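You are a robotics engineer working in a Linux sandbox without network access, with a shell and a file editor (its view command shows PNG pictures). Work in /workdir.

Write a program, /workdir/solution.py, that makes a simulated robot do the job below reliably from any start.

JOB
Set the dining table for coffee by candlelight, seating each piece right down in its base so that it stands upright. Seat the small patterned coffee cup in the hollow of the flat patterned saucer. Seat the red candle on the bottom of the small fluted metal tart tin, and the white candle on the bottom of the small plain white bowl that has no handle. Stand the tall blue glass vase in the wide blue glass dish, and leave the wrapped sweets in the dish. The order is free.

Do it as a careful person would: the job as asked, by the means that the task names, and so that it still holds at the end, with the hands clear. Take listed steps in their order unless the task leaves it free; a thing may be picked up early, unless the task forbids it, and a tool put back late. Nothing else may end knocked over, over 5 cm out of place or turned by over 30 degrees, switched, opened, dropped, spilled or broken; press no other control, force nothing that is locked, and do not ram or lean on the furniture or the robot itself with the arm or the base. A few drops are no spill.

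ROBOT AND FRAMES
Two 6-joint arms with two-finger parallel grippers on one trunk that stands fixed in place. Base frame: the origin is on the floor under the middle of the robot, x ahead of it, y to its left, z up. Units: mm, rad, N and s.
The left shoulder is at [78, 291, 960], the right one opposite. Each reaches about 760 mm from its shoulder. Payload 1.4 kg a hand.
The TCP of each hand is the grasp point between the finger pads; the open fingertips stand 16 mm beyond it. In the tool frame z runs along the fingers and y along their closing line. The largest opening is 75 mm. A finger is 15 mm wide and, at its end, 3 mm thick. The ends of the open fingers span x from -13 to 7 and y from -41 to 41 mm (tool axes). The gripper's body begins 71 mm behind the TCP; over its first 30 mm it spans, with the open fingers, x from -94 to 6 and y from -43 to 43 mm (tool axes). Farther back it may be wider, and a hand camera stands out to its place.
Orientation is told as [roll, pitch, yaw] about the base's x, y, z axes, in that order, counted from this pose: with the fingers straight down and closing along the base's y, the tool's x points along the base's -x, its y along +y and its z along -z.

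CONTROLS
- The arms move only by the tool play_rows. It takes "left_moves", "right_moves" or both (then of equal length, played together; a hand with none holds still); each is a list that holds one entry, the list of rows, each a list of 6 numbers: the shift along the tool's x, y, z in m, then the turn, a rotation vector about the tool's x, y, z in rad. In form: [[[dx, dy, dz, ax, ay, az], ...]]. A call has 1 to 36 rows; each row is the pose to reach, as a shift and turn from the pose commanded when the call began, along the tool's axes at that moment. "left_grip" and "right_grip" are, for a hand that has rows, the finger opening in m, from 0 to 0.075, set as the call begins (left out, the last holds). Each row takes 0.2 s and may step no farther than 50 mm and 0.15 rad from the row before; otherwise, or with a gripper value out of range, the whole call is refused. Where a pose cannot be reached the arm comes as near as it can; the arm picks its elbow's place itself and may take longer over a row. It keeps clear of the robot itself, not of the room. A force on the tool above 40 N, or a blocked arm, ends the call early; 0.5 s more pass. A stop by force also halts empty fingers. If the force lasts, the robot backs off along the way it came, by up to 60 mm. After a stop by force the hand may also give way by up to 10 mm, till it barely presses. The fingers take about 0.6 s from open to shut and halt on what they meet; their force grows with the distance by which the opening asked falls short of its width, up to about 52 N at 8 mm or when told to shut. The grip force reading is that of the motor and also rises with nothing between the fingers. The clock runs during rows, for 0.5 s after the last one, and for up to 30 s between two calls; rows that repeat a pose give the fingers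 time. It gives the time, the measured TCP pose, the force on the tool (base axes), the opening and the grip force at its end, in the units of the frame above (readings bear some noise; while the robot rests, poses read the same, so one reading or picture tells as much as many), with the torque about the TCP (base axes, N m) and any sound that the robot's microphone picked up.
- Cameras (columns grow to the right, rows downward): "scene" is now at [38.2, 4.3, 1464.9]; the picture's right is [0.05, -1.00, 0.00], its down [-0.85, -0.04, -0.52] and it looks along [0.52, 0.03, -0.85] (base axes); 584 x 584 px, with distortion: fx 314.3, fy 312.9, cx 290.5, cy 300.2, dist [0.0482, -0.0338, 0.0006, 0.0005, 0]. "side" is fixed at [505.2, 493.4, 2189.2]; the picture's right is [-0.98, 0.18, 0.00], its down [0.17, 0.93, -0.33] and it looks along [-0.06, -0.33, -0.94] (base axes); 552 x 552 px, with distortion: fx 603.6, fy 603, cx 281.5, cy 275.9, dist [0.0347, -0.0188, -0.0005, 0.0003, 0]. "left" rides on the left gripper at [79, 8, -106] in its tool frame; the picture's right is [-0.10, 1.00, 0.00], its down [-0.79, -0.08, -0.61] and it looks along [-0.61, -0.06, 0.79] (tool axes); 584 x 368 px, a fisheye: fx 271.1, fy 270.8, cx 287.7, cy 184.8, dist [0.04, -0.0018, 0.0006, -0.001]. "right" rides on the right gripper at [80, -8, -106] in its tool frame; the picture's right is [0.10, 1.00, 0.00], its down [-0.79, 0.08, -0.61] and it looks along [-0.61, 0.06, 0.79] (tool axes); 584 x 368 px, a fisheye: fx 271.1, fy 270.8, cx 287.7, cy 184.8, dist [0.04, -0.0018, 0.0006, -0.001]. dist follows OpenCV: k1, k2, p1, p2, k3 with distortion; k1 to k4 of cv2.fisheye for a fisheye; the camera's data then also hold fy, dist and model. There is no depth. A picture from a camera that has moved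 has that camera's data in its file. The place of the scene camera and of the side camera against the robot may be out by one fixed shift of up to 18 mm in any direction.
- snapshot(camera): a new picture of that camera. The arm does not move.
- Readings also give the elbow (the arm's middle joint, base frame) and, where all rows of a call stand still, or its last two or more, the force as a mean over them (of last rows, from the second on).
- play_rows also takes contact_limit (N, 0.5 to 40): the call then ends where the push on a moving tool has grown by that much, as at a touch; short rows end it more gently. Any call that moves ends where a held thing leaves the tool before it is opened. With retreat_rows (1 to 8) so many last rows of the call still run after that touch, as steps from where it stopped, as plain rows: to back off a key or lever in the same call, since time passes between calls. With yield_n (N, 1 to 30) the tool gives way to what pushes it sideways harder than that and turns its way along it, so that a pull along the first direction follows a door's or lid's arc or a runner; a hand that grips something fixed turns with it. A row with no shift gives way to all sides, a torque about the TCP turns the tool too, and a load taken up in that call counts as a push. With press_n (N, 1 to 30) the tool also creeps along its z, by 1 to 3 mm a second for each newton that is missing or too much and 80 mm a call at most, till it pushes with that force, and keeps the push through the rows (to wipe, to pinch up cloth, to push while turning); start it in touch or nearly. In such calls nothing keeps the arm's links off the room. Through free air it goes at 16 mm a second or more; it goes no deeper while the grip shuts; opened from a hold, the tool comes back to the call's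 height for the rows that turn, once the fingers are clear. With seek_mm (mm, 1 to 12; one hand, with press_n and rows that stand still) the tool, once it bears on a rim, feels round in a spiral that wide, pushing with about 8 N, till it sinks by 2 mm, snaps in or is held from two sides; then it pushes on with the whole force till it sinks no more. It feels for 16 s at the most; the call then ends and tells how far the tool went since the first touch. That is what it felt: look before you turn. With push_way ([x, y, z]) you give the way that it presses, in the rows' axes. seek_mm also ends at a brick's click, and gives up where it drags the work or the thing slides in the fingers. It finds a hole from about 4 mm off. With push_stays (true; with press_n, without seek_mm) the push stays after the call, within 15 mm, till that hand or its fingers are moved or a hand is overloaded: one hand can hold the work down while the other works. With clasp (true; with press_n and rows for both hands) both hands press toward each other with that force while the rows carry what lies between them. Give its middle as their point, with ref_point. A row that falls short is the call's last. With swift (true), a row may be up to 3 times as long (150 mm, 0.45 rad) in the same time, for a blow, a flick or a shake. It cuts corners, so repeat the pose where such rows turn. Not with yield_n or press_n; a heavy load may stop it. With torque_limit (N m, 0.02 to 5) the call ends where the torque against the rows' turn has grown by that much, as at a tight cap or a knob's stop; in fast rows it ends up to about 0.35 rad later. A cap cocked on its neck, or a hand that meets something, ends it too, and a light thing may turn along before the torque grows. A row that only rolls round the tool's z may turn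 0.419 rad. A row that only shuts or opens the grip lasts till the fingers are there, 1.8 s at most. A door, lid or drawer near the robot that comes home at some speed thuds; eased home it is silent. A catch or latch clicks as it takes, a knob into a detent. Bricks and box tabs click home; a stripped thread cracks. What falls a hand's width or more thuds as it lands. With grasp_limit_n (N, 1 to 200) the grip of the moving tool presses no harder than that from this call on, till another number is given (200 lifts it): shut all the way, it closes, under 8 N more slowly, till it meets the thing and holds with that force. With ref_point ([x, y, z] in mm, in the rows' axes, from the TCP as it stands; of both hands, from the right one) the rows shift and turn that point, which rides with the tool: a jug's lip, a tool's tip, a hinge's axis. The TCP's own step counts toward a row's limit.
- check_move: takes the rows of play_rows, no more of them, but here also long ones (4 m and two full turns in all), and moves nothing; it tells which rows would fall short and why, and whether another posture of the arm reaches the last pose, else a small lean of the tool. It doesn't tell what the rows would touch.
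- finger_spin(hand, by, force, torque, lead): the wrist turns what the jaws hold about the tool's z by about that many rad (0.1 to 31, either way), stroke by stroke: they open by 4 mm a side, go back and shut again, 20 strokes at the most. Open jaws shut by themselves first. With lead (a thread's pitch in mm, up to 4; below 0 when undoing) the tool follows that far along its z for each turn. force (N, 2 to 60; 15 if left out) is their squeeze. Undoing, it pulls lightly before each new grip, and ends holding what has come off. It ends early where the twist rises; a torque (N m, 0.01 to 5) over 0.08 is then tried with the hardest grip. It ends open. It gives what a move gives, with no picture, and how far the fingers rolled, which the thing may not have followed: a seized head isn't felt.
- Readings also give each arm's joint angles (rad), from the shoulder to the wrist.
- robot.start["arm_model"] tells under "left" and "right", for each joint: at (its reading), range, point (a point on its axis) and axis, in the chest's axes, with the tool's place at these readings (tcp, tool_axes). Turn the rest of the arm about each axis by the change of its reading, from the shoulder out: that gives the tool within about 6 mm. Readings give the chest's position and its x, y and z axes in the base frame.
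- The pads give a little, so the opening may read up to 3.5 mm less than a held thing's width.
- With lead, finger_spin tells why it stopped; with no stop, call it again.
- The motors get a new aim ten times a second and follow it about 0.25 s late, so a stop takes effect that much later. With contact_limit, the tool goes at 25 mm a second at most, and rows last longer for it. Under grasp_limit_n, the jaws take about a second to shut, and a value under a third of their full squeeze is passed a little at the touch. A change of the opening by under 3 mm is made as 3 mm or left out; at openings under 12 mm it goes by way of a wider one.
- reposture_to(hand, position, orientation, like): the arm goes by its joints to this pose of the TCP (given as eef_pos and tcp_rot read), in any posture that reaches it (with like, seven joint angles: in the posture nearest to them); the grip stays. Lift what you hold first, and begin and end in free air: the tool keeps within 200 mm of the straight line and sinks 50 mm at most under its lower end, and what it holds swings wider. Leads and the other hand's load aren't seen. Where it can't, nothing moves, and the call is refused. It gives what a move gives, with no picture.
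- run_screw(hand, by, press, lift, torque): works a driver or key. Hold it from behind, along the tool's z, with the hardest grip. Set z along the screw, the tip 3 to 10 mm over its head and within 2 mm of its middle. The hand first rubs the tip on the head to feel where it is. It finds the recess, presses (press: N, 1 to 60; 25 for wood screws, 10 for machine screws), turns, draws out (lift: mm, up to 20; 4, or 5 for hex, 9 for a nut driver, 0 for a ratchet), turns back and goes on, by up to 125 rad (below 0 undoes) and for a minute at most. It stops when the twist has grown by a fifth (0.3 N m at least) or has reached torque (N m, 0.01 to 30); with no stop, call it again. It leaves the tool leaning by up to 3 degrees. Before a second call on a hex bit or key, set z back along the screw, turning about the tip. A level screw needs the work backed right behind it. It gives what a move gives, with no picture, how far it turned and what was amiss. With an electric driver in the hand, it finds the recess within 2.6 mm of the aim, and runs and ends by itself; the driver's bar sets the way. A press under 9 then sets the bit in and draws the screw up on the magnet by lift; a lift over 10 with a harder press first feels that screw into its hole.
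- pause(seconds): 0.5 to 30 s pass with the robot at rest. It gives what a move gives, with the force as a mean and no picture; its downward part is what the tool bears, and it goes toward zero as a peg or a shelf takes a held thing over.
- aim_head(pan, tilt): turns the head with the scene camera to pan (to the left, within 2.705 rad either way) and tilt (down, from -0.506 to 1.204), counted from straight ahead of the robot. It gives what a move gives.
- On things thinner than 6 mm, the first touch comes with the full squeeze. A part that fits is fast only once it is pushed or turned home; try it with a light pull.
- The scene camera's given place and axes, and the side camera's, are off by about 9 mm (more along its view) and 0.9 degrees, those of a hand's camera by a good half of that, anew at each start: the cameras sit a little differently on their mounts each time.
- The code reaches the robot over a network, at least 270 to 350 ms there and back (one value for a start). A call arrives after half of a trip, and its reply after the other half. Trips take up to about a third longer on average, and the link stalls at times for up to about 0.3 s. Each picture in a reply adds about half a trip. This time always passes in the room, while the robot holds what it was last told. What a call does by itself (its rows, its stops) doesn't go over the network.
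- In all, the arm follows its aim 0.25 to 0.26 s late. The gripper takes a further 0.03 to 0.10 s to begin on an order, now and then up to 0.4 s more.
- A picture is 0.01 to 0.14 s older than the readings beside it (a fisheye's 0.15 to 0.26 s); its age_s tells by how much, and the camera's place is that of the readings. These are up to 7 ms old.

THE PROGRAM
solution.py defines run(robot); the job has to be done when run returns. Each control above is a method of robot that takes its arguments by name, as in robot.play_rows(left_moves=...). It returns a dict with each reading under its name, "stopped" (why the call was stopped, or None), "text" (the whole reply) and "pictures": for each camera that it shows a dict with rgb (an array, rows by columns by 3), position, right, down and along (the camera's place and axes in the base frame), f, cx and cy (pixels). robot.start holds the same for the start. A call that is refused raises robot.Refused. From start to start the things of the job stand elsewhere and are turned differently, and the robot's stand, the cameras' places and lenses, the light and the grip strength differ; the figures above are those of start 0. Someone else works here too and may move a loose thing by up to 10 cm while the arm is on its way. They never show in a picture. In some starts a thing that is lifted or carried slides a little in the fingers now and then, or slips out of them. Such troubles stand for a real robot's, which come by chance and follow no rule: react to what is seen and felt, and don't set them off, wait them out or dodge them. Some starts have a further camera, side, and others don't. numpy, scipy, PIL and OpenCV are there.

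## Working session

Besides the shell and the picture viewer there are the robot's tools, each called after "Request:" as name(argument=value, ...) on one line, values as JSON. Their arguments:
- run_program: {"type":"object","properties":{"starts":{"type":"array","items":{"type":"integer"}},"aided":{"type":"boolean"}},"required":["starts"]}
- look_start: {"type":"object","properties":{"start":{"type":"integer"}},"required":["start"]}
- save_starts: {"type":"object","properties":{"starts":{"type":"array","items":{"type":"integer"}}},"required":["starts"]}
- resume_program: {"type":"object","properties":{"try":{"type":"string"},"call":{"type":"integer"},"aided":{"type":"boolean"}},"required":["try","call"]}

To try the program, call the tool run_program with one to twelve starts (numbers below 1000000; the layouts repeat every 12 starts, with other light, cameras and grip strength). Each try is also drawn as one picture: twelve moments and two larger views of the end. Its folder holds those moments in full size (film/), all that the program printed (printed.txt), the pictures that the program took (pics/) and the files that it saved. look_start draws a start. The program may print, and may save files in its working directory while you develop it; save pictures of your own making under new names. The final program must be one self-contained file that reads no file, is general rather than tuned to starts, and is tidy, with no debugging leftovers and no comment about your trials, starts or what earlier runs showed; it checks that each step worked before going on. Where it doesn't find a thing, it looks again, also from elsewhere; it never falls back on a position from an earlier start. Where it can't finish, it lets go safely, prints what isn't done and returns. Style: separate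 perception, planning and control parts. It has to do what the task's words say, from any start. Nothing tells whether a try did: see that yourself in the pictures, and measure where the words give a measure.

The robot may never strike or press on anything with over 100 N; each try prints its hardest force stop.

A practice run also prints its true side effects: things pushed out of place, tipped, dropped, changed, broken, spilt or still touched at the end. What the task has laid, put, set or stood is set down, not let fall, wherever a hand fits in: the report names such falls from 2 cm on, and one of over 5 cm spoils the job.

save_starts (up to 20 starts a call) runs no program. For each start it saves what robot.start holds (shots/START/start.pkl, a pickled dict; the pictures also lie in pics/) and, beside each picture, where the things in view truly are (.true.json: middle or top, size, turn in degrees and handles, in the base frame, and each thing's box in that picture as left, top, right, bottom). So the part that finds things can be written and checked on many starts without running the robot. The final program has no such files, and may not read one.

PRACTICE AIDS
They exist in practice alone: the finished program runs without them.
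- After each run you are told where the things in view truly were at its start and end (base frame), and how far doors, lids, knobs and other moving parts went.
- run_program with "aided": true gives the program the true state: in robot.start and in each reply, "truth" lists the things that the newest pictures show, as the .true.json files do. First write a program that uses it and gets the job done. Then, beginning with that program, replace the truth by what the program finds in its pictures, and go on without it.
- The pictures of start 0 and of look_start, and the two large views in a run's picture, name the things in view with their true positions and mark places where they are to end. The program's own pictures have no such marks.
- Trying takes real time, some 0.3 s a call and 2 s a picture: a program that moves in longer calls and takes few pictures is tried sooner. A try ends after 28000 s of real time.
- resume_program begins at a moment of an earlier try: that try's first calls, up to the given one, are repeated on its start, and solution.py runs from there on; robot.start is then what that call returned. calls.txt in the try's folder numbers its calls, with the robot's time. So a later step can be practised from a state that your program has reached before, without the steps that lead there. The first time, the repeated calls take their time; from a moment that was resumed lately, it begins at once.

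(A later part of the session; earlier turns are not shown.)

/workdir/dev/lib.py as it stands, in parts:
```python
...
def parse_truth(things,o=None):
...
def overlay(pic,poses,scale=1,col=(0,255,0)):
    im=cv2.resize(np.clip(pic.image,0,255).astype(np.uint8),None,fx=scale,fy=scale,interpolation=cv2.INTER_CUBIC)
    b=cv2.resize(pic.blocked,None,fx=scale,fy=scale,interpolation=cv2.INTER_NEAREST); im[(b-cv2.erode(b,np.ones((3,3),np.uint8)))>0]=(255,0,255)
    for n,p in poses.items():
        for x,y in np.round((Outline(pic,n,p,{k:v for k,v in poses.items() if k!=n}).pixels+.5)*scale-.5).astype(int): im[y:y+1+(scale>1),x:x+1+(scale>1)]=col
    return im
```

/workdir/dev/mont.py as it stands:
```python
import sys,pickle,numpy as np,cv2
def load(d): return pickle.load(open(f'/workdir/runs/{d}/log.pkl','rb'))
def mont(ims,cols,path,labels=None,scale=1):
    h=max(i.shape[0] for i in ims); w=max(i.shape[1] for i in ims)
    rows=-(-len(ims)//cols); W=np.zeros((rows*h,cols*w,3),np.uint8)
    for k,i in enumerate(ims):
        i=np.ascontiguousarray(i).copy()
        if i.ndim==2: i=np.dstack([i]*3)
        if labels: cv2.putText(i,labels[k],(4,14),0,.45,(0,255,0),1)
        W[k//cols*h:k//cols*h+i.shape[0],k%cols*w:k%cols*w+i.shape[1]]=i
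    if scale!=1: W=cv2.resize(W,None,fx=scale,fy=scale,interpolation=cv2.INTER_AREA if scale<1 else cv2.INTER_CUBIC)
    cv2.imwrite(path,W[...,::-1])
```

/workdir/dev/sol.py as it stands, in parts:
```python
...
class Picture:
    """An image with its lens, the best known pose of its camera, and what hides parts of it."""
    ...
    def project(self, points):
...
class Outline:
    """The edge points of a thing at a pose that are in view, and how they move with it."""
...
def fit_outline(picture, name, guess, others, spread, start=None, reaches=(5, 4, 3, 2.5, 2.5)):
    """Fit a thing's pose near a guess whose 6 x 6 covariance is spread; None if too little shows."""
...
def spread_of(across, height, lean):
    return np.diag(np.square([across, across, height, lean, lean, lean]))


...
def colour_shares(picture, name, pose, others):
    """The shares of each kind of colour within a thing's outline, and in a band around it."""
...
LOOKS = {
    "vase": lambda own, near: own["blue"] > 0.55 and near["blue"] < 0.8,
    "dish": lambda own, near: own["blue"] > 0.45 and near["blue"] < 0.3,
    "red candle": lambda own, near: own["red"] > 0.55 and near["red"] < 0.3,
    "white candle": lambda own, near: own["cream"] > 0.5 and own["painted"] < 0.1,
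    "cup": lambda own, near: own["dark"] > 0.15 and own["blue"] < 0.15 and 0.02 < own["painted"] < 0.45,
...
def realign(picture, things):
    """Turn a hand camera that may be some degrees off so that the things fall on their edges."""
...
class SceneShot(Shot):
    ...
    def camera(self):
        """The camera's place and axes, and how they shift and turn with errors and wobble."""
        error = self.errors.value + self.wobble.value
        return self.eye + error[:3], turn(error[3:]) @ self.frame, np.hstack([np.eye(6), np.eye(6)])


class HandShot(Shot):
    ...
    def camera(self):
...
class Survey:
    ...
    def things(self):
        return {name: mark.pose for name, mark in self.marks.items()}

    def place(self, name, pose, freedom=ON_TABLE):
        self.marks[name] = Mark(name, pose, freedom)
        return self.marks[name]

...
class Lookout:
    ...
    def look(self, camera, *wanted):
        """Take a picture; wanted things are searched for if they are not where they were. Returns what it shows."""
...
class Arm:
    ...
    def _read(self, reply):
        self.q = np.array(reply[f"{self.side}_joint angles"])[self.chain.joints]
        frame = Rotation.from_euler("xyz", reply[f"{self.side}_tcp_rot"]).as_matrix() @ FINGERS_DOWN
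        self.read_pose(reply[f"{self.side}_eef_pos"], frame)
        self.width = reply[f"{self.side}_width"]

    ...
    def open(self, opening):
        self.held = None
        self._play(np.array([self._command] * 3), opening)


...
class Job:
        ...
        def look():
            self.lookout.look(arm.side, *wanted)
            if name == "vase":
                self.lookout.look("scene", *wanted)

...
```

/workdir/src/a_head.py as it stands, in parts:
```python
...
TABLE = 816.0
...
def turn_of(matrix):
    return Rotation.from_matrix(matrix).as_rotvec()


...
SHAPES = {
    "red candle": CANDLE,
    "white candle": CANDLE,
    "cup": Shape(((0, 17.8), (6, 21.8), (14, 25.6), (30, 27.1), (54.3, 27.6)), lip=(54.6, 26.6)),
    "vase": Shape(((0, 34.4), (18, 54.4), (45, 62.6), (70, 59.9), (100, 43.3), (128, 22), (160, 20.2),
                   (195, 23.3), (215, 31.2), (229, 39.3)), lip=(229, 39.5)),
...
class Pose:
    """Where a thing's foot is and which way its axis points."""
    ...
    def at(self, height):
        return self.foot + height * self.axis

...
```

Request:
run_program(starts=[12,13,14,15,16,17,18,19,20,21,22,23], aided=true)

```text
start 12: the program ran to its end; ended at 34 s after 14 calls; force stops 0; side effects: none; picture: runs/004_start12/film.png
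truly, at the start (base frame, mm): votive candle middle [518.0, -375.0, 839.0], turned 74.0 degrees; grounds cup top [627.0, -339.0, 825.0], turned 157.0 degrees; coffee cup middle [470.0, -160.0, 843.0], turned -90.0 degrees; coffee saucer top [490.0, -280.0, 822.0], turned -90.0 degrees; votive candle middle [488.0, 400.0, 839.0], turned 100.0 degrees; tart tin top [470.0, 300.0, 820.0], turned -90.0 degrees; blue glass vase middle [636.0, 422.0, 931.0], turned 76.0 degrees; blue dish top [640.0, 50.0, 822.0], turned -90.0 degrees; coffee saucer middle [490.0, -280.0, 825.0], turned -90.0 degrees; tart tin middle [470.0, 300.0, 830.0], turned -90.0 degrees; wrapped sweet middle [571.0, 52.0, 829.0], turned -92.0 degrees; wrapped sweet middle [584.0, 90.0, 829.0], turned -126.0 degrees; wrapped sweet middle [616.0, 115.0, 829.0], turned -160.0 degrees; grounds cup middle [627.0, -339.0, 835.0], turned 157.0 degrees; blue glass dish middle [640.0, 50.0, 846.0], turned -90.0 degrees; wrapped sweet middle [669.0, -13.0, 829.0], turned 25.0 degrees
truly, at the end (base frame, mm): votive candle middle [518.0, -375.0, 839.0], turned 74.0 degrees; grounds cup top [627.0, -339.0, 825.0], turned 157.0 degrees; coffee cup middle [470.0, -160.0, 843.0], turned -90.0 degrees; coffee saucer top [490.0, -280.0, 822.0], turned -90.0 degrees; votive candle middle [488.0, 400.0, 839.0], turned 100.0 degrees; tart tin top [470.0, 300.0, 820.0], turned -90.0 degrees; blue glass vase middle [636.0, 422.0, 931.0], turned 76.0 degrees; blue dish top [640.0, 50.0, 822.0], turned -90.0 degrees; tart tin middle [470.0, 300.0, 830.0], turned -90.0 degrees; coffee saucer middle [490.0, -280.0, 825.0], turned -90.0 degrees
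left [ 0.3 -0.3 -0.5]
left [-1.2  1.4  0.1]
right [-1.   0.2  1.7]
right [-0.  -1.1 -0.4]
calls 15 cpu 3

start 13: the program ran to its end; ended at 30 s after 13 calls; force stops 0; side effects: none; picture: runs/004_start13/film.png
truly, at the start (base frame, mm): votive candle middle [420.0, -479.0, 839.0], turned -171.0 degrees; grounds cup top [646.0, -195.0, 825.0], turned 169.0 degrees; coffee cup middle [483.0, -234.0, 843.0], turned 124.0 degrees; coffee saucer top [522.0, -368.0, 822.0], turned -79.0 degrees; votive candle middle [577.0, 460.0, 839.0], turned -27.0 degrees; tart tin top [531.0, 334.0, 820.0], turned 78.0 degrees; blue glass vase middle [681.0, 333.0, 931.0], turned 148.0 degrees; blue dish top [640.0, 50.0, 822.0], turned -90.0 degrees; coffee saucer middle [522.0, -368.0, 825.0], turned -79.0 degrees; wrapped sweet middle [571.0, 52.0, 829.0], turned -92.0 degrees; wrapped sweet middle [584.0, 90.0, 829.0], turned -126.0 degrees; wrapped sweet middle [616.0, 115.0, 829.0], turned -160.0 degrees; tart tin middle [531.0, 334.0, 830.0], turned 78.0 degrees; blue glass dish middle [640.0, 50.0, 846.0], turned -90.0 degrees
truly, at the end (base frame, mm): votive candle middle [420.0, -479.0, 839.0], turned -171.0 degrees; grounds cup top [646.0, -195.0, 825.0], turned 169.0 degrees; coffee cup middle [483.0, -234.0, 843.0], turned 124.0 degrees; coffee saucer top [522.0, -368.0, 822.0], turned -79.0 degrees; votive candle middle [577.0, 460.0, 839.0], turned -27.0 degrees; tart tin top [531.0, 334.0, 820.0], turned 78.0 degrees; blue glass vase middle [681.0, 333.0, 931.0], turned 148.0 degrees; blue dish top [640.0, 50.0, 822.0], turned -90.0 degrees; coffee saucer middle [522.0, -368.0, 825.0], turned -79.0 degrees; tart tin middle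 [531.0, 334.0, 830.0], turned 78.0 degrees
left [-0.  -1.1  0.3]
left [ 0.4  0.1 -0.1]
right [4.8 0.4 0. ]
right [-0.4  1.1 -1.9]
calls 14 cpu 3

start 14: the program ran to its end; ended at 35 s after 14 calls; force stops 0; side effects: none; picture: runs/004_start14/film.png
truly, at the start (base frame, mm): votive candle middle [543.0, -413.0, 839.0], turned -41.0 degrees; grounds cup top [622.0, -275.0, 825.0], turned 88.0 degrees; coffee cup middle [459.0, -129.0, 843.0], turned 2.0 degrees; coffee saucer top [456.0, -283.0, 822.0], turned 96.0 degrees; votive candle middle [465.0, 460.0, 839.0], turned -31.0 degrees; tart tin top [536.0, 344.0, 820.0], turned 96.0 degrees; blue glass vase middle [612.0, 498.0, 931.0], turned 50.0 degrees; blue dish top [723.0, 39.0, 822.0], turned 90.0 degrees; coffee saucer middle [456.0, -283.0, 825.0], turned 96.0 degrees; tart tin middle [536.0, 344.0, 830.0], turned 96.0 degrees; grounds cup middle [622.0, -275.0, 835.0], turned 88.0 degrees
truly, at the end (base frame, mm): votive candle middle [543.0, -413.0, 839.0], turned -41.0 degrees; grounds cup top [622.0, -275.0, 825.0], turned 88.0 degrees; coffee cup middle [459.0, -129.0, 843.0], turned 2.0 degrees; coffee saucer top [456.0, -283.0, 822.0], turned 96.0 degrees; votive candle middle [465.0, 460.0, 839.0], turned -31.0 degrees; tart tin top [536.0, 344.0, 820.0], turned 96.0 degrees; blue glass vase middle [612.0, 498.0, 931.0], turned 50.0 degrees; blue dish top [723.0, 39.0, 822.0], turned 90.0 degrees; coffee saucer middle [456.0, -283.0, 825.0], turned 96.0 degrees; tart tin middle [536.0, 344.0, 830.0], turned 96.0 degrees
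left [ 0.6 -0.5  1.3]
left [-0.1  0.6 -0.4]
right [3.  1.1 0.3]
right [ 0.1 -0.2 -0.8]
calls 15 cpu 3

start 15: the program ran to its end; ended at 29 s after 13 calls; force stops 0; side effects: none; picture: runs/004_start15/film.png
truly, at the start (base frame, mm): votive candle middle [501.0, -536.0, 839.0], turned 66.0 degrees; grounds cup top [641.0, -306.0, 825.0], turned -15.0 degrees; coffee cup middle [485.0, -276.0, 843.0], turned 4.0 degrees; coffee saucer top [423.0, -403.0, 822.0], turned -85.0 degrees; votive candle middle [486.0, 419.0, 839.0], turned 127.0 degrees; tart tin top [495.0, 218.0, 820.0], turned 58.0 degrees; blue glass vase middle [691.0, 270.0, 931.0], turned 61.0 degrees; blue dish top [772.0, -60.0, 822.0], turned -180.0 degrees; tart tin middle [495.0, 218.0, 830.0], turned 58.0 degrees; coffee saucer middle [423.0, -403.0, 825.0], turned -85.0 degrees
truly, at the end (base frame, mm): votive candle middle [501.0, -536.0, 839.0], turned 66.0 degrees; grounds cup top [641.0, -306.0, 825.0], turned -15.0 degrees; coffee cup middle [485.0, -276.0, 843.0], turned 4.0 degrees; coffee saucer top [423.0, -403.0, 822.0], turned -85.0 degrees; votive candle middle [486.0, 419.0, 839.0], turned 127.0 degrees; tart tin top [495.0, 218.0, 820.0], turned 58.0 degrees; blue glass vase middle [691.0, 270.0, 931.0], turned 61.0 degrees; blue dish top [772.0, -60.0, 822.0], turned -180.0 degrees; coffee saucer middle [423.0, -403.0, 825.0], turned -85.0 degrees; tart tin middle [495.0, 218.0, 830.0], turned 58.0 degrees
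left [-0.6  1.5  0.3]
left [ 0.5 -0.3  0.3]
right [ 2.3  0.9 -0.6]
right [ 1.8 -1.9  0.7]
calls 14 cpu 3

start 16: the program ran to its end; ended at 32 s after 14 calls; force stops 0; side effects: none; picture: runs/004_start16/film.png
truly, at the start (base frame, mm): votive candle middle [549.0, -409.0, 839.0], turned -94.0 degrees; grounds cup top [737.0, -174.0, 825.0], turned -168.0 degrees; coffee cup middle [441.0, -11.0, 843.0], turned 170.0 degrees; coffee saucer top [506.0, -237.0, 822.0], turned -94.0 degrees; votive candle middle [505.0, 509.0, 839.0], turned -112.0 degrees; tart tin top [463.0, 326.0, 820.0], turned -6.0 degrees; blue glass vase middle [636.0, 512.0, 931.0], turned -43.0 degrees; blue dish top [731.0, 121.0, 822.0], turned -101.0 degrees; tart tin middle [463.0, 326.0, 830.0], turned -6.0 degrees; coffee saucer middle [506.0, -237.0, 825.0], turned -94.0 degrees; wrapped sweet middle [664.0, 136.0, 829.0], turned -103.0 degrees; wrapped sweet middle [684.0, 171.0, 829.0], turned -137.0 degrees
truly, at the end (base frame, mm): votive candle middle [549.0, -409.0, 839.0], turned -94.0 degrees; grounds cup top [737.0, -174.0, 825.0], turned -168.0 degrees; coffee cup middle [441.0, -11.0, 843.0], turned 170.0 degrees; coffee saucer top [506.0, -237.0, 822.0], turned -94.0 degrees; votive candle middle [505.0, 509.0, 839.0], turned -112.0 degrees; tart tin top [463.0, 326.0, 820.0], turned -6.0 degrees; blue glass vase middle [636.0, 512.0, 931.0], turned -43.0 degrees; blue dish top [731.0, 121.0, 822.0], turned -101.0 degrees; tart tin middle [463.0, 326.0, 830.0], turned -6.0 degrees; coffee saucer middle [506.0, -237.0, 825.0], turned -94.0 degrees
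left [ 0.8  0.6 -0.1]
left [-0.2 -3.1  1.5]
right [ 1.7 -0.4  0.1]
right [-2.1  1.  -1. ]
calls 15 cpu 3

start 17: the program ran to its end; ended at 29 s after 13 calls; force stops 0; side effects: none; picture: runs/004_start17/film.png
truly, at the start (base frame, mm): votive candle middle [595.0, -465.0, 839.0], turned -177.0 degrees; grounds cup top [737.0, -300.0, 825.0], turned -167.0 degrees; coffee cup middle [467.0, -277.0, 843.0], turned 11.0 degrees; coffee saucer top [484.0, -395.0, 822.0], turned 177.0 degrees; votive candle middle [482.0, 389.0, 839.0], turned -22.0 degrees; tart tin top [491.0, 208.0, 820.0], turned 92.0 degrees; blue glass vase middle [689.0, 229.0, 931.0], turned -153.0 degrees; blue dish top [640.0, -50.0, 822.0], turned -90.0 degrees; coffee saucer middle [484.0, -395.0, 825.0], turned 177.0 degrees; tart tin middle [491.0, 208.0, 830.0], turned 92.0 degrees; wrapped sweet middle [571.0, -48.0, 829.0], turned -92.0 degrees; wrapped sweet middle [584.0, -10.0, 829.0], turned -126.0 degrees; wrapped sweet middle [616.0, 15.0, 829.0], turned -160.0 degrees; blue glass dish middle [640.0, -50.0, 846.0], turned -90.0 degrees
truly, at the end (base frame, mm): votive candle middle [595.0, -465.0, 839.0], turned -177.0 degrees; grounds cup top [737.0, -300.0, 825.0], turned -167.0 degrees; coffee cup middle [467.0, -277.0, 843.0], turned 11.0 degrees; coffee saucer top [484.0, -395.0, 822.0], turned 177.0 degrees; votive candle middle [482.0, 389.0, 839.0], turned -22.0 degrees; tart tin top [491.0, 208.0, 820.0], turned 92.0 degrees; blue glass vase middle [689.0, 229.0, 931.0], turned -153.0 degrees; blue dish top [640.0, -50.0, 822.0], turned -90.0 degrees; coffee saucer middle [484.0, -395.0, 825.0], turned 177.0 degrees; tart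 tin middle [491.0, 208.0, 830.0], turned 92.0 degrees
left [-0.3  0.3  0.4]
left [ 0.2 -1.6  0.5]
right [ 3.1 -0.3  0.2]
right [-0.5  1.  -0.1]
calls 14 cpu 3

start 18: the program ran to its end; ended at 31 s after 13 calls; force stops 0; side effects: none; picture: runs/004_start18/film.png
truly, at the start (base frame, mm): votive candle middle [474.0, -526.0, 839.0], turned -148.0 degrees; grounds cup top [701.0, -262.0, 825.0], turned 113.0 degrees; coffee cup middle [470.0, -160.0, 843.0], turned -90.0 degrees; coffee saucer top [540.0, -331.0, 822.0], turned -79.0 degrees; votive candle middle [583.0, 487.0, 839.0], turned -55.0 degrees; tart tin top [506.0, 361.0, 820.0], turned -115.0 degrees; blue glass vase middle [723.0, 318.0, 931.0], turned -166.0 degrees; blue dish top [640.0, 50.0, 822.0], turned -90.0 degrees; coffee saucer middle [540.0, -331.0, 825.0], turned -79.0 degrees; wrapped sweet middle [571.0, 52.0, 829.0], turned -92.0 degrees; wrapped sweet middle [584.0, 90.0, 829.0], turned -126.0 degrees; wrapped sweet middle [616.0, 115.0, 829.0], turned -160.0 degrees; tart tin middle [506.0, 361.0, 830.0], turned -115.0 degrees; blue glass dish middle [640.0, 50.0, 846.0], turned -90.0 degrees
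truly, at the end (base frame, mm): votive candle middle [474.0, -526.0, 839.0], turned -148.0 degrees; grounds cup top [701.0, -262.0, 825.0], turned 113.0 degrees; coffee cup middle [470.0, -160.0, 843.0], turned -90.0 degrees; coffee saucer top [540.0, -331.0, 822.0], turned -79.0 degrees; votive candle middle [583.0, 487.0, 839.0], turned -55.0 degrees; tart tin top [506.0, 361.0, 820.0], turned -115.0 degrees; blue glass vase middle [723.0, 318.0, 931.0], turned -166.0 degrees; blue dish top [640.0, 50.0, 822.0], turned -90.0 degrees; tart tin middle [506.0, 361.0, 830.0], turned -115.0 degrees; coffee saucer middle [540.0, -331.0, 825.0], turned -79.0 degrees
left [ 1.  -0.5  1.3]
left [-1.5  1.2 -0.2]
right [ 3.3  1.8 -0.7]
right [ 1.8 -1.9  0. ]
calls 14 cpu 3

start 19: the program ran to its end; ended at 30 s after 13 calls; force stops 0; side effects: none; picture: runs/004_start19/film.png
truly, at the start (base frame, mm): votive candle middle [538.0, -423.0, 839.0], turned -6.0 degrees; grounds cup top [721.0, -204.0, 825.0], turned -126.0 degrees; coffee cup middle [470.0, -160.0, 843.0], turned -90.0 degrees; coffee saucer top [457.0, -304.0, 822.0], turned -125.0 degrees; votive candle middle [488.0, 385.0, 839.0], turned 1.0 degrees; tart tin top [470.0, 300.0, 820.0], turned -90.0 degrees; blue glass vase middle [657.0, 398.0, 931.0], turned 142.0 degrees; blue dish top [640.0, 50.0, 822.0], turned -90.0 degrees; coffee saucer middle [457.0, -304.0, 825.0], turned -125.0 degrees; tart tin middle [470.0, 300.0, 830.0], turned -90.0 degrees; wrapped sweet middle [571.0, 52.0, 829.0], turned -92.0 degrees; wrapped sweet middle [584.0, 90.0, 829.0], turned -126.0 degrees; wrapped sweet middle [616.0, 115.0, 829.0], turned -160.0 degrees; blue glass dish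 middle [640.0, 50.0, 846.0], turned -90.0 degrees
truly, at the end (base frame, mm): votive candle middle [538.0, -423.0, 839.0], turned -6.0 degrees; grounds cup top [721.0, -204.0, 825.0], turned -126.0 degrees; coffee cup middle [470.0, -160.0, 843.0], turned -90.0 degrees; coffee saucer top [457.0, -304.0, 822.0], turned -125.0 degrees; votive candle middle [488.0, 385.0, 839.0], turned 1.0 degrees; tart tin top [470.0, 300.0, 820.0], turned -90.0 degrees; blue glass vase middle [657.0, 398.0, 931.0], turned 142.0 degrees; blue dish top [640.0, 50.0, 822.0], turned -90.0 degrees; coffee saucer middle [457.0, -304.0, 825.0], turned -125.0 degrees; tart tin middle [470.0, 300.0, 830.0], turned -90.0 degrees
left [0.8 0.1 1.3]
left [-0.5  0.3 -0.6]
right [ 2.   0.1 -0.1]
right [ 1.8 -0.6  0.3]
calls 14 cpu 3

start 20: the program ran to its end; ended at 29 s after 13 calls; force stops 0; side effects: none; picture: runs/004_start20/film.png
truly, at the start (base frame, mm): votive candle middle [581.0, -442.0, 839.0], turned 15.0 degrees; grounds cup top [656.0, -345.0, 825.0], turned 93.0 degrees; coffee cup middle [558.0, -229.0, 843.0], turned 177.0 degrees; coffee saucer top [513.0, -339.0, 822.0], turned 87.0 degrees; votive candle middle [590.0, 445.0, 839.0], turned 63.0 degrees; tart tin top [509.0, 283.0, 820.0], turned -85.0 degrees; blue glass vase middle [735.0, 389.0, 931.0], turned 72.0 degrees; blue dish top [690.0, 0.0, 822.0], turned -90.0 degrees; coffee saucer middle [513.0, -339.0, 825.0], turned 87.0 degrees; tart tin middle [509.0, 283.0, 830.0], turned -85.0 degrees; wrapped sweet middle [621.0, 2.0, 829.0], turned -92.0 degrees; wrapped sweet middle [634.0, 40.0, 829.0], turned -126.0 degrees
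truly, at the end (base frame, mm): votive candle middle [581.0, -442.0, 839.0], turned 15.0 degrees; grounds cup top [656.0, -345.0, 825.0], turned 93.0 degrees; coffee cup middle [558.0, -229.0, 843.0], turned 177.0 degrees; coffee saucer top [513.0, -339.0, 822.0], turned 87.0 degrees; votive candle middle [590.0, 445.0, 839.0], turned 63.0 degrees; tart tin top [509.0, 283.0, 820.0], turned -85.0 degrees; blue glass vase middle [735.0, 389.0, 931.0], turned 72.0 degrees; blue dish top [690.0, 0.0, 822.0], turned -90.0 degrees; coffee saucer middle [513.0, -339.0, 825.0], turned 87.0 degrees; tart tin middle [509.0, 283.0, 830.0], turned -85.0 degrees
left [-0.6  0.  -0.3]
left [ 2.3 -0.2  2.1]
right [ 2.2  0.8 -0.5]
right [-0.  -1.5  0.9]
calls 14 cpu 3

start 21: the program ran to its end; ended at 29 s after 13 calls; force stops 0; side effects: none; picture: runs/004_start21/film.png
truly, at the start (base frame, mm): votive candle middle [501.0, -493.0, 839.0], turned -130.0 degrees; grounds cup top [742.0, -268.0, 825.0], turned 97.0 degrees; coffee cup middle [494.0, -180.0, 843.0], turned -7.0 degrees; coffee saucer top [592.0, -304.0, 822.0], turned 91.0 degrees; votive candle middle [492.0, 391.0, 839.0], turned 9.0 degrees; tart tin top [459.0, 314.0, 820.0], turned 177.0 degrees; blue glass vase middle [626.0, 378.0, 931.0], turned -55.0 degrees; blue dish top [640.0, 50.0, 822.0], turned -90.0 degrees; tart tin middle [459.0, 314.0, 830.0], turned 177.0 degrees; wrapped sweet middle [571.0, 52.0, 829.0], turned -92.0 degrees; wrapped sweet middle [584.0, 90.0, 829.0], turned -126.0 degrees; wrapped sweet middle [616.0, 115.0, 829.0], turned -160.0 degrees; blue glass dish middle [640.0, 50.0, 846.0], turned -90.0 degrees; coffee saucer middle [592.0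, -304.0, 825.0], turned 91.0 degrees; wrapped sweet middle [675.0, 110.0, 829.0], turned 150.0 degrees; wrapped sweet middle [669.0, -13.0, 829.0], turned 25.0 degrees
truly, at the end (base frame, mm): votive candle middle [501.0, -493.0, 839.0], turned -130.0 degrees; grounds cup top [742.0, -268.0, 825.0], turned 97.0 degrees; coffee cup middle [494.0, -180.0, 843.0], turned -7.0 degrees; coffee saucer top [592.0, -304.0, 822.0], turned 91.0 degrees; votive candle middle [492.0, 391.0, 839.0], turned 9.0 degrees; tart tin top [459.0, 314.0, 820.0], turned 177.0 degrees; blue glass vase middle [626.0, 378.0, 931.0], turned -55.0 degrees; blue dish top [640.0, 50.0, 822.0], turned -90.0 degrees; tart tin middle [459.0, 314.0, 830.0], turned 177.0 degrees; coffee saucer middle [592.0, -304.0, 825.0], turned 91.0 degrees
left [-0.2  2.9  0.6]
left [-1.  -1.4  2.7]
right [3.4 0.2 0.8]
right [ 0.9  1.3 -0.4]
calls 14 cpu 3

start 22: the program ran to its end; ended at 29 s after 13 calls; force stops 0; side effects: none; picture: runs/004_start22/film.png
truly, at the start (base frame, mm): votive candle middle [566.0, -474.0, 839.0], turned 109.0 degrees; grounds cup top [657.0, -230.0, 825.0], turned 179.0 degrees; coffee cup middle [470.0, -160.0, 843.0], turned -90.0 degrees; coffee saucer top [439.0, -285.0, 822.0], turned -123.0 degrees; votive candle middle [477.0, 386.0, 839.0], turned -46.0 degrees; tart tin top [480.0, 293.0, 820.0], turned 70.0 degrees; blue glass vase middle [633.0, 380.0, 931.0], turned 32.0 degrees; blue dish top [640.0, 50.0, 822.0], turned -90.0 degrees; tart tin middle [480.0, 293.0, 830.0], turned 70.0 degrees; coffee saucer middle [439.0, -285.0, 825.0], turned -123.0 degrees; wrapped sweet middle [571.0, 52.0, 829.0], turned -92.0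 degrees; wrapped sweet middle [584.0, 90.0, 829.0], turned -126.0 degrees; wrapped sweet middle [616.0, 115.0, 829.0], turned -160.0 degrees; blue glass dish middle [640.0, 50.0, 846.0], turned -90.0 degrees; wrapped sweet middle [675.0, 110.0, 829.0], turned 150.0 degrees; wrapped sweet middle [669.0, -13.0, 829.0], turned 25.0 degrees
truly, at the end (base frame, mm): votive candle middle [566.0, -474.0, 839.0], turned 109.0 degrees; grounds cup top [657.0, -230.0, 825.0], turned 179.0 degrees; coffee cup middle [470.0, -160.0, 843.0], turned -90.0 degrees; coffee saucer top [439.0, -285.0, 822.0], turned -123.0 degrees; votive candle middle [477.0, 386.0, 839.0], turned -46.0 degrees; tart tin top [480.0, 293.0, 820.0], turned 70.0 degrees; blue glass vase middle [633.0, 380.0, 931.0], turned 32.0 degrees; blue dish top [640.0, 50.0, 822.0], turned -90.0 degrees; coffee saucer middle [439.0, -285.0, 825.0], turned -123.0 degrees; tart tin middle [480.0, 293.0, 830.0], turned 70.0 degrees
left [ 0.9 -1.1  0.6]
left [-1.   0.3  0.2]
right [ 3.1  0.8 -0. ]
right [ 1.  -0.7 -0.4]
calls 14 cpu 3

start 23: the program ran to its end; ended at 29 s after 13 calls; force stops 0; side effects: none; picture: runs/004_start23/film.png
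truly, at the start (base frame, mm): votive candle middle [411.0, -499.0, 839.0], turned 121.0 degrees; grounds cup top [653.0, -227.0, 825.0], turned 49.0 degrees; coffee cup middle [470.0, -160.0, 843.0], turned -90.0 degrees; coffee saucer top [446.0, -285.0, 822.0], turned 86.0 degrees; votive candle middle [502.0, 423.0, 839.0], turned 129.0 degrees; tart tin top [473.0, 325.0, 820.0], turned -6.0 degrees; blue glass vase middle [664.0, 427.0, 931.0], turned -78.0 degrees; blue dish top [640.0, 50.0, 822.0], turned -90.0 degrees; tart tin middle [473.0, 325.0, 830.0], turned -6.0 degrees; coffee saucer middle [446.0, -285.0, 825.0], turned 86.0 degrees; wrapped sweet middle [571.0, 52.0, 829.0], turned -92.0 degrees; wrapped sweet middle [584.0, 90.0, 829.0], turned -126.0 degrees; wrapped sweet middle [616.0, 115.0, 829.0], turned -160.0 degrees; blue glass dish middle [640.0, 50.0, 846.0], turned -90.0 degrees; wrapped sweet middle [675.0, 110.0, 829.0], turned 150.0 degrees
truly, at the end (base frame, mm): votive candle middle [411.0, -499.0, 839.0], turned 121.0 degrees; grounds cup top [653.0, -227.0, 825.0], turned 49.0 degrees; coffee cup middle [470.0, -160.0, 843.0], turned -90.0 degrees; coffee saucer top [446.0, -285.0, 822.0], turned 86.0 degrees; votive candle middle [502.0, 423.0, 839.0], turned 129.0 degrees; tart tin top [473.0, 325.0, 820.0], turned -6.0 degrees; blue glass vase middle [664.0, 427.0, 931.0], turned -78.0 degrees; blue dish top [640.0, 50.0, 822.0], turned -90.0 degrees; tart tin middle [473.0, 325.0, 830.0], turned -6.0 degrees; coffee saucer middle [446.0, -285.0, 825.0], turned 86.0 degrees
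left [-1.1  1.   1.8]
left [-0.7 -1.   0.6]
right [3.6 0.1 0.7]
right [-0.8  0.5 -0.4]
calls 14 cpu 3
```

```bash
cd /workdir/dev; cat >> lib.py <<'E'
def log_truth(L,upto=None):
    o={}
    for n,k,r,t in L[:upto]: parse_truth(r.get('truth') or [],o)
    return o
class Feed:
    def __init__(s,L): s.start=L[0][2]; s.next=None
    def snapshot(s,camera): return s.next
    def aim_head(s,**k): pass
def feed(L):
    """yields (i,job,camera) at each snapshot, with the arms' readings set"""
    f=Feed(L); job=Job(f)
    for i,(n,k,r,t) in enumerate(L):
        if 'left_eef_pos' in r:
            for a in job.arms.values(): a._read(r)
        if n=='snapshot': f.next=r; yield i,job,k['camera']
def spy(job):
    """keeps the last picture"""
    lk=job.lookout
    if not hasattr(lk,'_spied'):
        lk._spied=True; orig=lk._block_arms
        def b(p,c): lk.pic=p; orig(p,c)
        lk._block_arms=b
    return lk
def align(th,T):
    ns=[n for n in th if n in T]; A=np.array([th[n].foot[:2] for n in ns]); B=np.array([T[n][:2] for n in ns])
    if len(ns)<2: return {}
    ok=np.ones(len(ns),bool)
    for _ in range(3):
        a,b=A[ok].mean(0),B[ok].mean(0); u,_,v=np.linalg.svd((A[ok]-a).T@(B[ok]-b)); R=u@np.diag([1,np.linalg.det(u@v)])@v
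        e=np.linalg.norm((A-a)@R+b-B,axis=1); ok=e<=max(25,np.median(e))
    return dict(zip(ns,e))
E
cat > t5.py <<'E'
from lib import *
import time
ims=[];lab=[]
for d in sys.argv[1:]:
    L=load(d); T=log_truth(L); t=time.time(); line=d[-7:]
    for i,job,cam in feed(L):
        lk=spy(job)
        seen=lk.look(cam,*(SHAPES if cam=='scene' else ()))
        e=align(lk.survey.things,T)
        if cam=='scene':
            line+=' missing %s wrong %s'%([n for n in SHAPES if n not in seen],[n for n in e if e[n]>15])
            ims.append(overlay(lk.pic,lk.survey.things)[100:400]); lab.append(d)
        else: line+=' | %s %d'%(cam[0],len(seen))
    h=lk.handle
    print(line,'err',np.round(list(e.values())),'handle',None if h is None else round((np.degrees(h-T['_handle'])+180)%360-180),'fingers',[len(v) for v in lk._finger_fits.values()],'%.0fs'%(time.time()-t))
mont(ims,3,'../view/a.png',lab)
E
python3 t5.py 004_start{12..23}
```

```text
start12 missing ['cup'] wrong ['tin'] | l 5 | l 7 | r 5 | r 6 err [ 1.  1.  0. 35.  1.  1.  1.] handle None fingers [1, 2] 4s
start13 missing [] wrong ['tin'] | l 5 | l 7 | r 7 | r 5 err [ 8.  1.  3.  6. 21.  2.  2.  3.] handle -4 fingers [1, 1] 4s
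start14 missing [] wrong ['tin'] | l 6 | l 6 | r 5 | r 7 err [ 6.  2.  3.  5. 21.  2.  3.  3.] handle 3 fingers [1, 2] 5s
start15 missing ['saucer'] wrong ['tin'] | l 5 | l 7 | r 4 | r 6 err [4. 2. 2. 3. 4. 1. 1.] handle -4 fingers [1, 1] 4s
start16 missing ['cup'] wrong [] | l 6 | l 3 | r 4 | r 7 err [3. 3. 2. 0. 1. 1. 1.] handle None fingers [0, 1] 4s
start17 missing [] wrong ['tin'] | l 6 | l 6 | r 7 | r 7 err [2. 2. 1. 1. 0. 1. 1. 0.] handle -1 fingers [1, 1] 4s
start18 missing ['saucer'] wrong [] | l 6 | l 7 | r 5 | r 5 err [3. 3. 1. 1. 1. 1. 1.] handle 5 fingers [1, 1] 4s
start19 missing [] wrong ['tin'] | l 5 | l 7 | r 5 | r 8 err [1. 2. 1. 1. 0. 1. 1. 0.] handle 5 fingers [1, 1] 4s
start20 missing ['saucer'] wrong [] | l 6 | l 7 | r 5 | r 7 err [2. 3. 1. 2. 1. 3. 1.] handle 3 fingers [1, 1] 4s
start21 missing [] wrong [] | l 6 | l 6 | r 6 | r 7 err [2. 3. 1. 2. 1. 2. 1. 0.] handle 2 fingers [1, 1] 4s
start22 missing [] wrong [] | l 5 | l 8 | r 6 | r 7 err [2. 3. 1. 2. 1. 1. 1. 0.] handle 5 fingers [1, 1] 4s
start23 missing [] wrong ['tin', 'bowl'] | l 5 | l 6 | r 4 | r 4 err [  6.   1.   2.   7.  18. 562.   2.   2.] handle 5 fingers [1, 1] 4s
```

View /workdir/view/a.png

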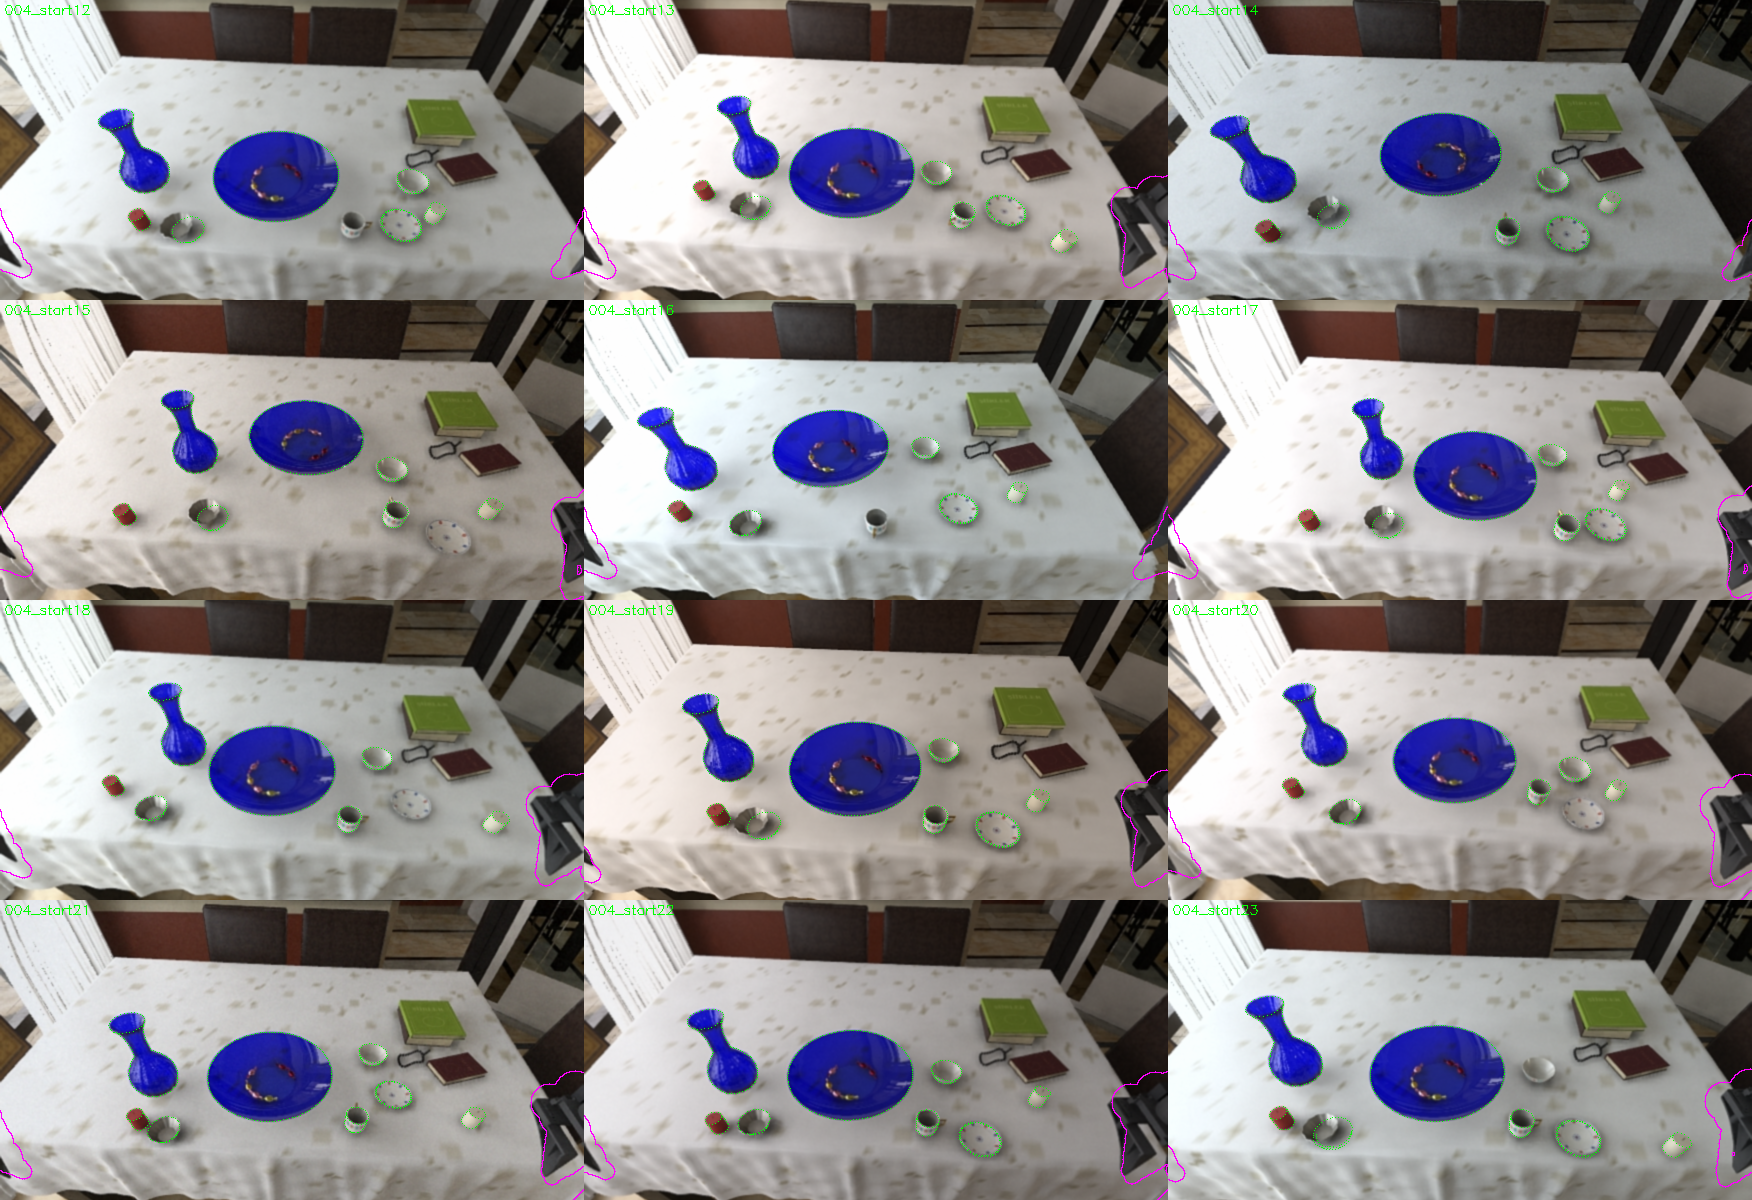

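```bash
cd /workdir/dev; cat > mkset.py <<'E'
from lib import *
out=[]
for d in sys.argv[1:]:
    L=load(d); T=log_truth(L); first=True; rows=[]
    for i,job,cam in feed(L):
        if cam=='side': continue
        lk=spy(job)
        if first:
            for n in SHAPES: lk.survey.place(n,Pose(np.r_[T[n][:2],TABLE]),(.4,.4,.3,.003,.003,.003))
            first=False
            p=Picture(L[i][2]['pictures'][cam]); e0,f0=p.eye.copy(),p.frame.copy(); realign(p,lk.survey.things); lk.survey.scene_errors.value[3:]=turn_of(p.frame@f0.T)
        seen=lk.look(cam); rows.append((i,cam,lk.survey.shots[-1],lk.pic.blocked,seen))
    for i,cam,shot,blocked,seen in rows:
        eye,frame,_=shot.camera(); out.append(dict(run=d,i=i,cam=cam,data=L[i][2]['pictures'][cam],eye=eye,frame=frame,blocked=blocked,things={n:p.foot for n,p in lk.survey.things.items()},seen=seen))
    print(d,[len(r[4]) for r in rows])
pickle.dump(out,open('set.pkl','wb'))
E
python3 mkset.py 004_start{12..23} 002_start0 002_start4
cat >> lib.py <<'E'
def dataset(path='/workdir/dev/set.pkl'):
    for x in pickle.load(open(path,'rb')):
        p=Picture(x['data']); p.eye,p.frame,p.blocked=x['eye'],x['frame'],x['blocked']
        yield x,p,{n:Pose(f) for n,f in x['things'].items()}
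E
cat > t6.py <<'E'
from lib import *
from collections import defaultdict
S=defaultdict(list); crops=defaultdict(list)
for x,p,th in dataset():
    if len(x['seen'])<3: continue
    for n,pose in th.items():
        oth={k:v for k,v in th.items() if k!=n}; o=Outline(p,n,pose,oth)
        if o.share<.8: continue
        f=fit_outline(p,n,pose,oth,spread_of(2,2,.02),reaches=(3,2.5,2.5)); c=colour_shares(p,n,pose,oth)
        if f is None or c is None: continue
        k='scene' if x['cam']=='scene' else 'hand'
        S[n,k].append([f.score,*c[0].values(),c[1]['dark'],LOOKS[n](*c)])
        if k=='scene':
            cx,cy=p.project(pose.at(SHAPES[n].middle)).astype(int); crops[n].append(cv2.resize(x['data']['rgb'][cy-24:cy+24,cx-28:cx+28],None,fx=2.5,fy=2.5,interpolation=cv2.INTER_CUBIC))
print('score',list(c[0]),'neardark ok')
for k,v in sorted(S.items()):
    v=np.array(v,float); print(k,len(v),' '.join('%.2f/%.2f/%.2f'%tuple(np.percentile(c,[3,50,97])) for c in v.T[:-1]),'ok %.2f'%v[:,-1].mean())
mont(sum((crops[n][:12] for n in('tin','cup','saucer','bowl','white candle')),[]),12,'../view/a.png')
E
python3 t6.py
```

```text
004_start12 [8, 6, 8, 6, 8]
004_start13 [8, 5, 8, 7, 6]
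004_start14 [8, 6, 6, 6, 8]
004_start15 [8, 5, 7, 7, 6]
004_start16 [8, 6, 4, 5, 8]
004_start17 [8, 5, 6, 7, 7]
004_start18 [8, 6, 8, 6, 6]
004_start19 [8, 5, 7, 5, 8]
004_start20 [8, 7, 8, 6, 8]
004_start21 [8, 6, 6, 5, 7]
004_start22 [8, 5, 8, 6, 7]
004_start23 [8, 5, 8, 5, 6]
002_start0 [8, 3, 3, 3, 3, 3, 8, 8, 8, 6, 5, 5, 4, 6, 5, 5, 4, 8, 2, 2, 2, 8, 4, 4, 4, 4, 4, 5, 5, 3, 6, 4, 4, 3, 8, 4, 2, 2, 8, 6, 5, 4, 7]
002_start4 [8, 3, 3, 3, 3, 3, 3, 5, 4, 5, 7, 6, 4, 7, 4, 4, 4, 8, 1, 0, 3, 7, 2, 3, 3, 4, 2, 5, 5, 5, 6, 4, 3, 2, 8, 4, 2, 2, 8, 5, 2, 2, 7]
score ['blue', 'red', 'cream', 'dark', 'pale', 'painted'] neardark ok
('bowl', 'hand') 64 0.54/0.68/0.77 0.00/0.00/0.02 0.00/0.00/0.00 0.04/0.10/0.37 0.00/0.01/0.36 0.63/0.94/1.00 0.01/0.02/0.14 0.02/0.23/0.38 ok 1.00
('bowl', 'scene') 25 0.61/0.65/0.69 0.00/0.00/0.00 0.00/0.00/0.00 0.06/0.19/0.37 0.00/0.08/0.15 0.85/0.92/1.00 0.00/0.00/0.00 0.06/0.15/0.25 ok 1.00
('cup', 'hand') 54 0.53/0.65/0.75 0.00/0.00/0.00 0.00/0.00/0.01 0.00/0.03/0.10 0.00/0.48/0.92 0.04/0.47/0.93 0.04/0.09/0.18 0.00/0.13/0.25 ok 0.67
('cup', 'scene') 28 0.50/0.63/0.68 0.00/0.00/0.00 0.00/0.00/0.00 0.03/0.05/0.07 0.42/0.47/0.66 0.31/0.53/0.56 0.00/0.02/0.04 0.00/0.07/0.17 ok 0.61
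('dish', 'hand') 21 0.82/0.90/0.94 0.91/0.95/0.96 0.00/0.00/0.01 0.00/0.00/0.00 0.01/0.03/0.07 0.00/0.00/0.02 0.98/0.99/0.99 0.00/0.02/0.24 ok 1.00
('dish', 'scene') 27 0.89/0.91/0.92 0.96/0.97/0.97 0.00/0.00/0.00 0.00/0.00/0.00 0.01/0.01/0.02 0.00/0.00/0.00 0.99/0.99/0.99 0.00/0.00/0.02 ok 1.00
('red candle', 'hand') 42 0.71/0.77/0.83 0.00/0.00/0.00 0.63/0.95/0.98 0.00/0.00/0.00 0.00/0.01/0.12 0.00/0.00/0.07 0.95/1.00/1.00 0.00/0.14/0.23 ok 1.00
('red candle', 'scene') 25 0.68/0.72/0.77 0.00/0.00/0.00 0.91/0.93/0.98 0.00/0.00/0.00 0.00/0.01/0.01 0.00/0.00/0.00 1.00/1.00/1.00 0.02/0.12/0.18 ok 1.00
('saucer', 'hand') 47 0.40/0.63/0.79 0.00/0.00/0.02 0.00/0.00/0.01 0.02/0.04/0.15 0.00/0.01/0.01 0.94/0.97/1.00 0.00/0.05/0.12 0.01/0.15/0.31 ok 0.89
('saucer', 'scene') 26 0.40/0.50/0.56 0.00/0.00/0.00 0.00/0.00/0.00 0.06/0.10/0.17 0.00/0.00/0.01 0.97/0.99/1.00 0.02/0.02/0.05 0.00/0.00/0.08 ok 0.77
('tin', 'hand') 50 0.46/0.59/0.68 0.00/0.00/0.00 0.00/0.00/0.00 0.00/0.00/0.02 0.56/0.70/0.93 0.07/0.30/0.44 0.00/0.00/0.00 0.03/0.23/0.31 ok 1.00
('tin', 'scene') 28 0.57/0.64/0.67 0.00/0.00/0.00 0.00/0.00/0.00 0.00/0.00/0.02 0.60/0.75/0.81 0.19/0.25/0.40 0.00/0.00/0.00 0.19/0.22/0.29 ok 1.00
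('vase', 'hand') 24 0.68/0.74/0.79 0.73/0.75/0.76 0.00/0.00/0.01 0.00/0.00/0.00 0.03/0.07/0.13 0.02/0.17/0.23 0.78/0.80/0.93 0.09/0.14/0.24 ok 1.00
('vase', 'scene') 22 0.81/0.83/0.85 0.78/0.78/0.79 0.00/0.00/0.00 0.00/0.00/0.00 0.01/0.01/0.02 0.20/0.21/0.21 0.81/0.82/0.82 0.00/0.00/0.02 ok 1.00
('white candle', 'hand') 53 0.41/0.53/0.67 0.00/0.00/0.00 0.00/0.00/0.00 0.78/0.97/1.00 0.00/0.00/0.01 0.99/1.00/1.00 0.00/0.00/0.00 0.00/0.00/0.08 ok 1.00
('white candle', 'scene') 24 0.42/0.50/0.54 0.00/0.00/0.00 0.00/0.00/0.00 0.95/1.00/1.00 0.00/0.00/0.00 1.00/1.00/1.00 0.00/0.00/0.00 0.00/0.00/0.00 ok 1.00
```

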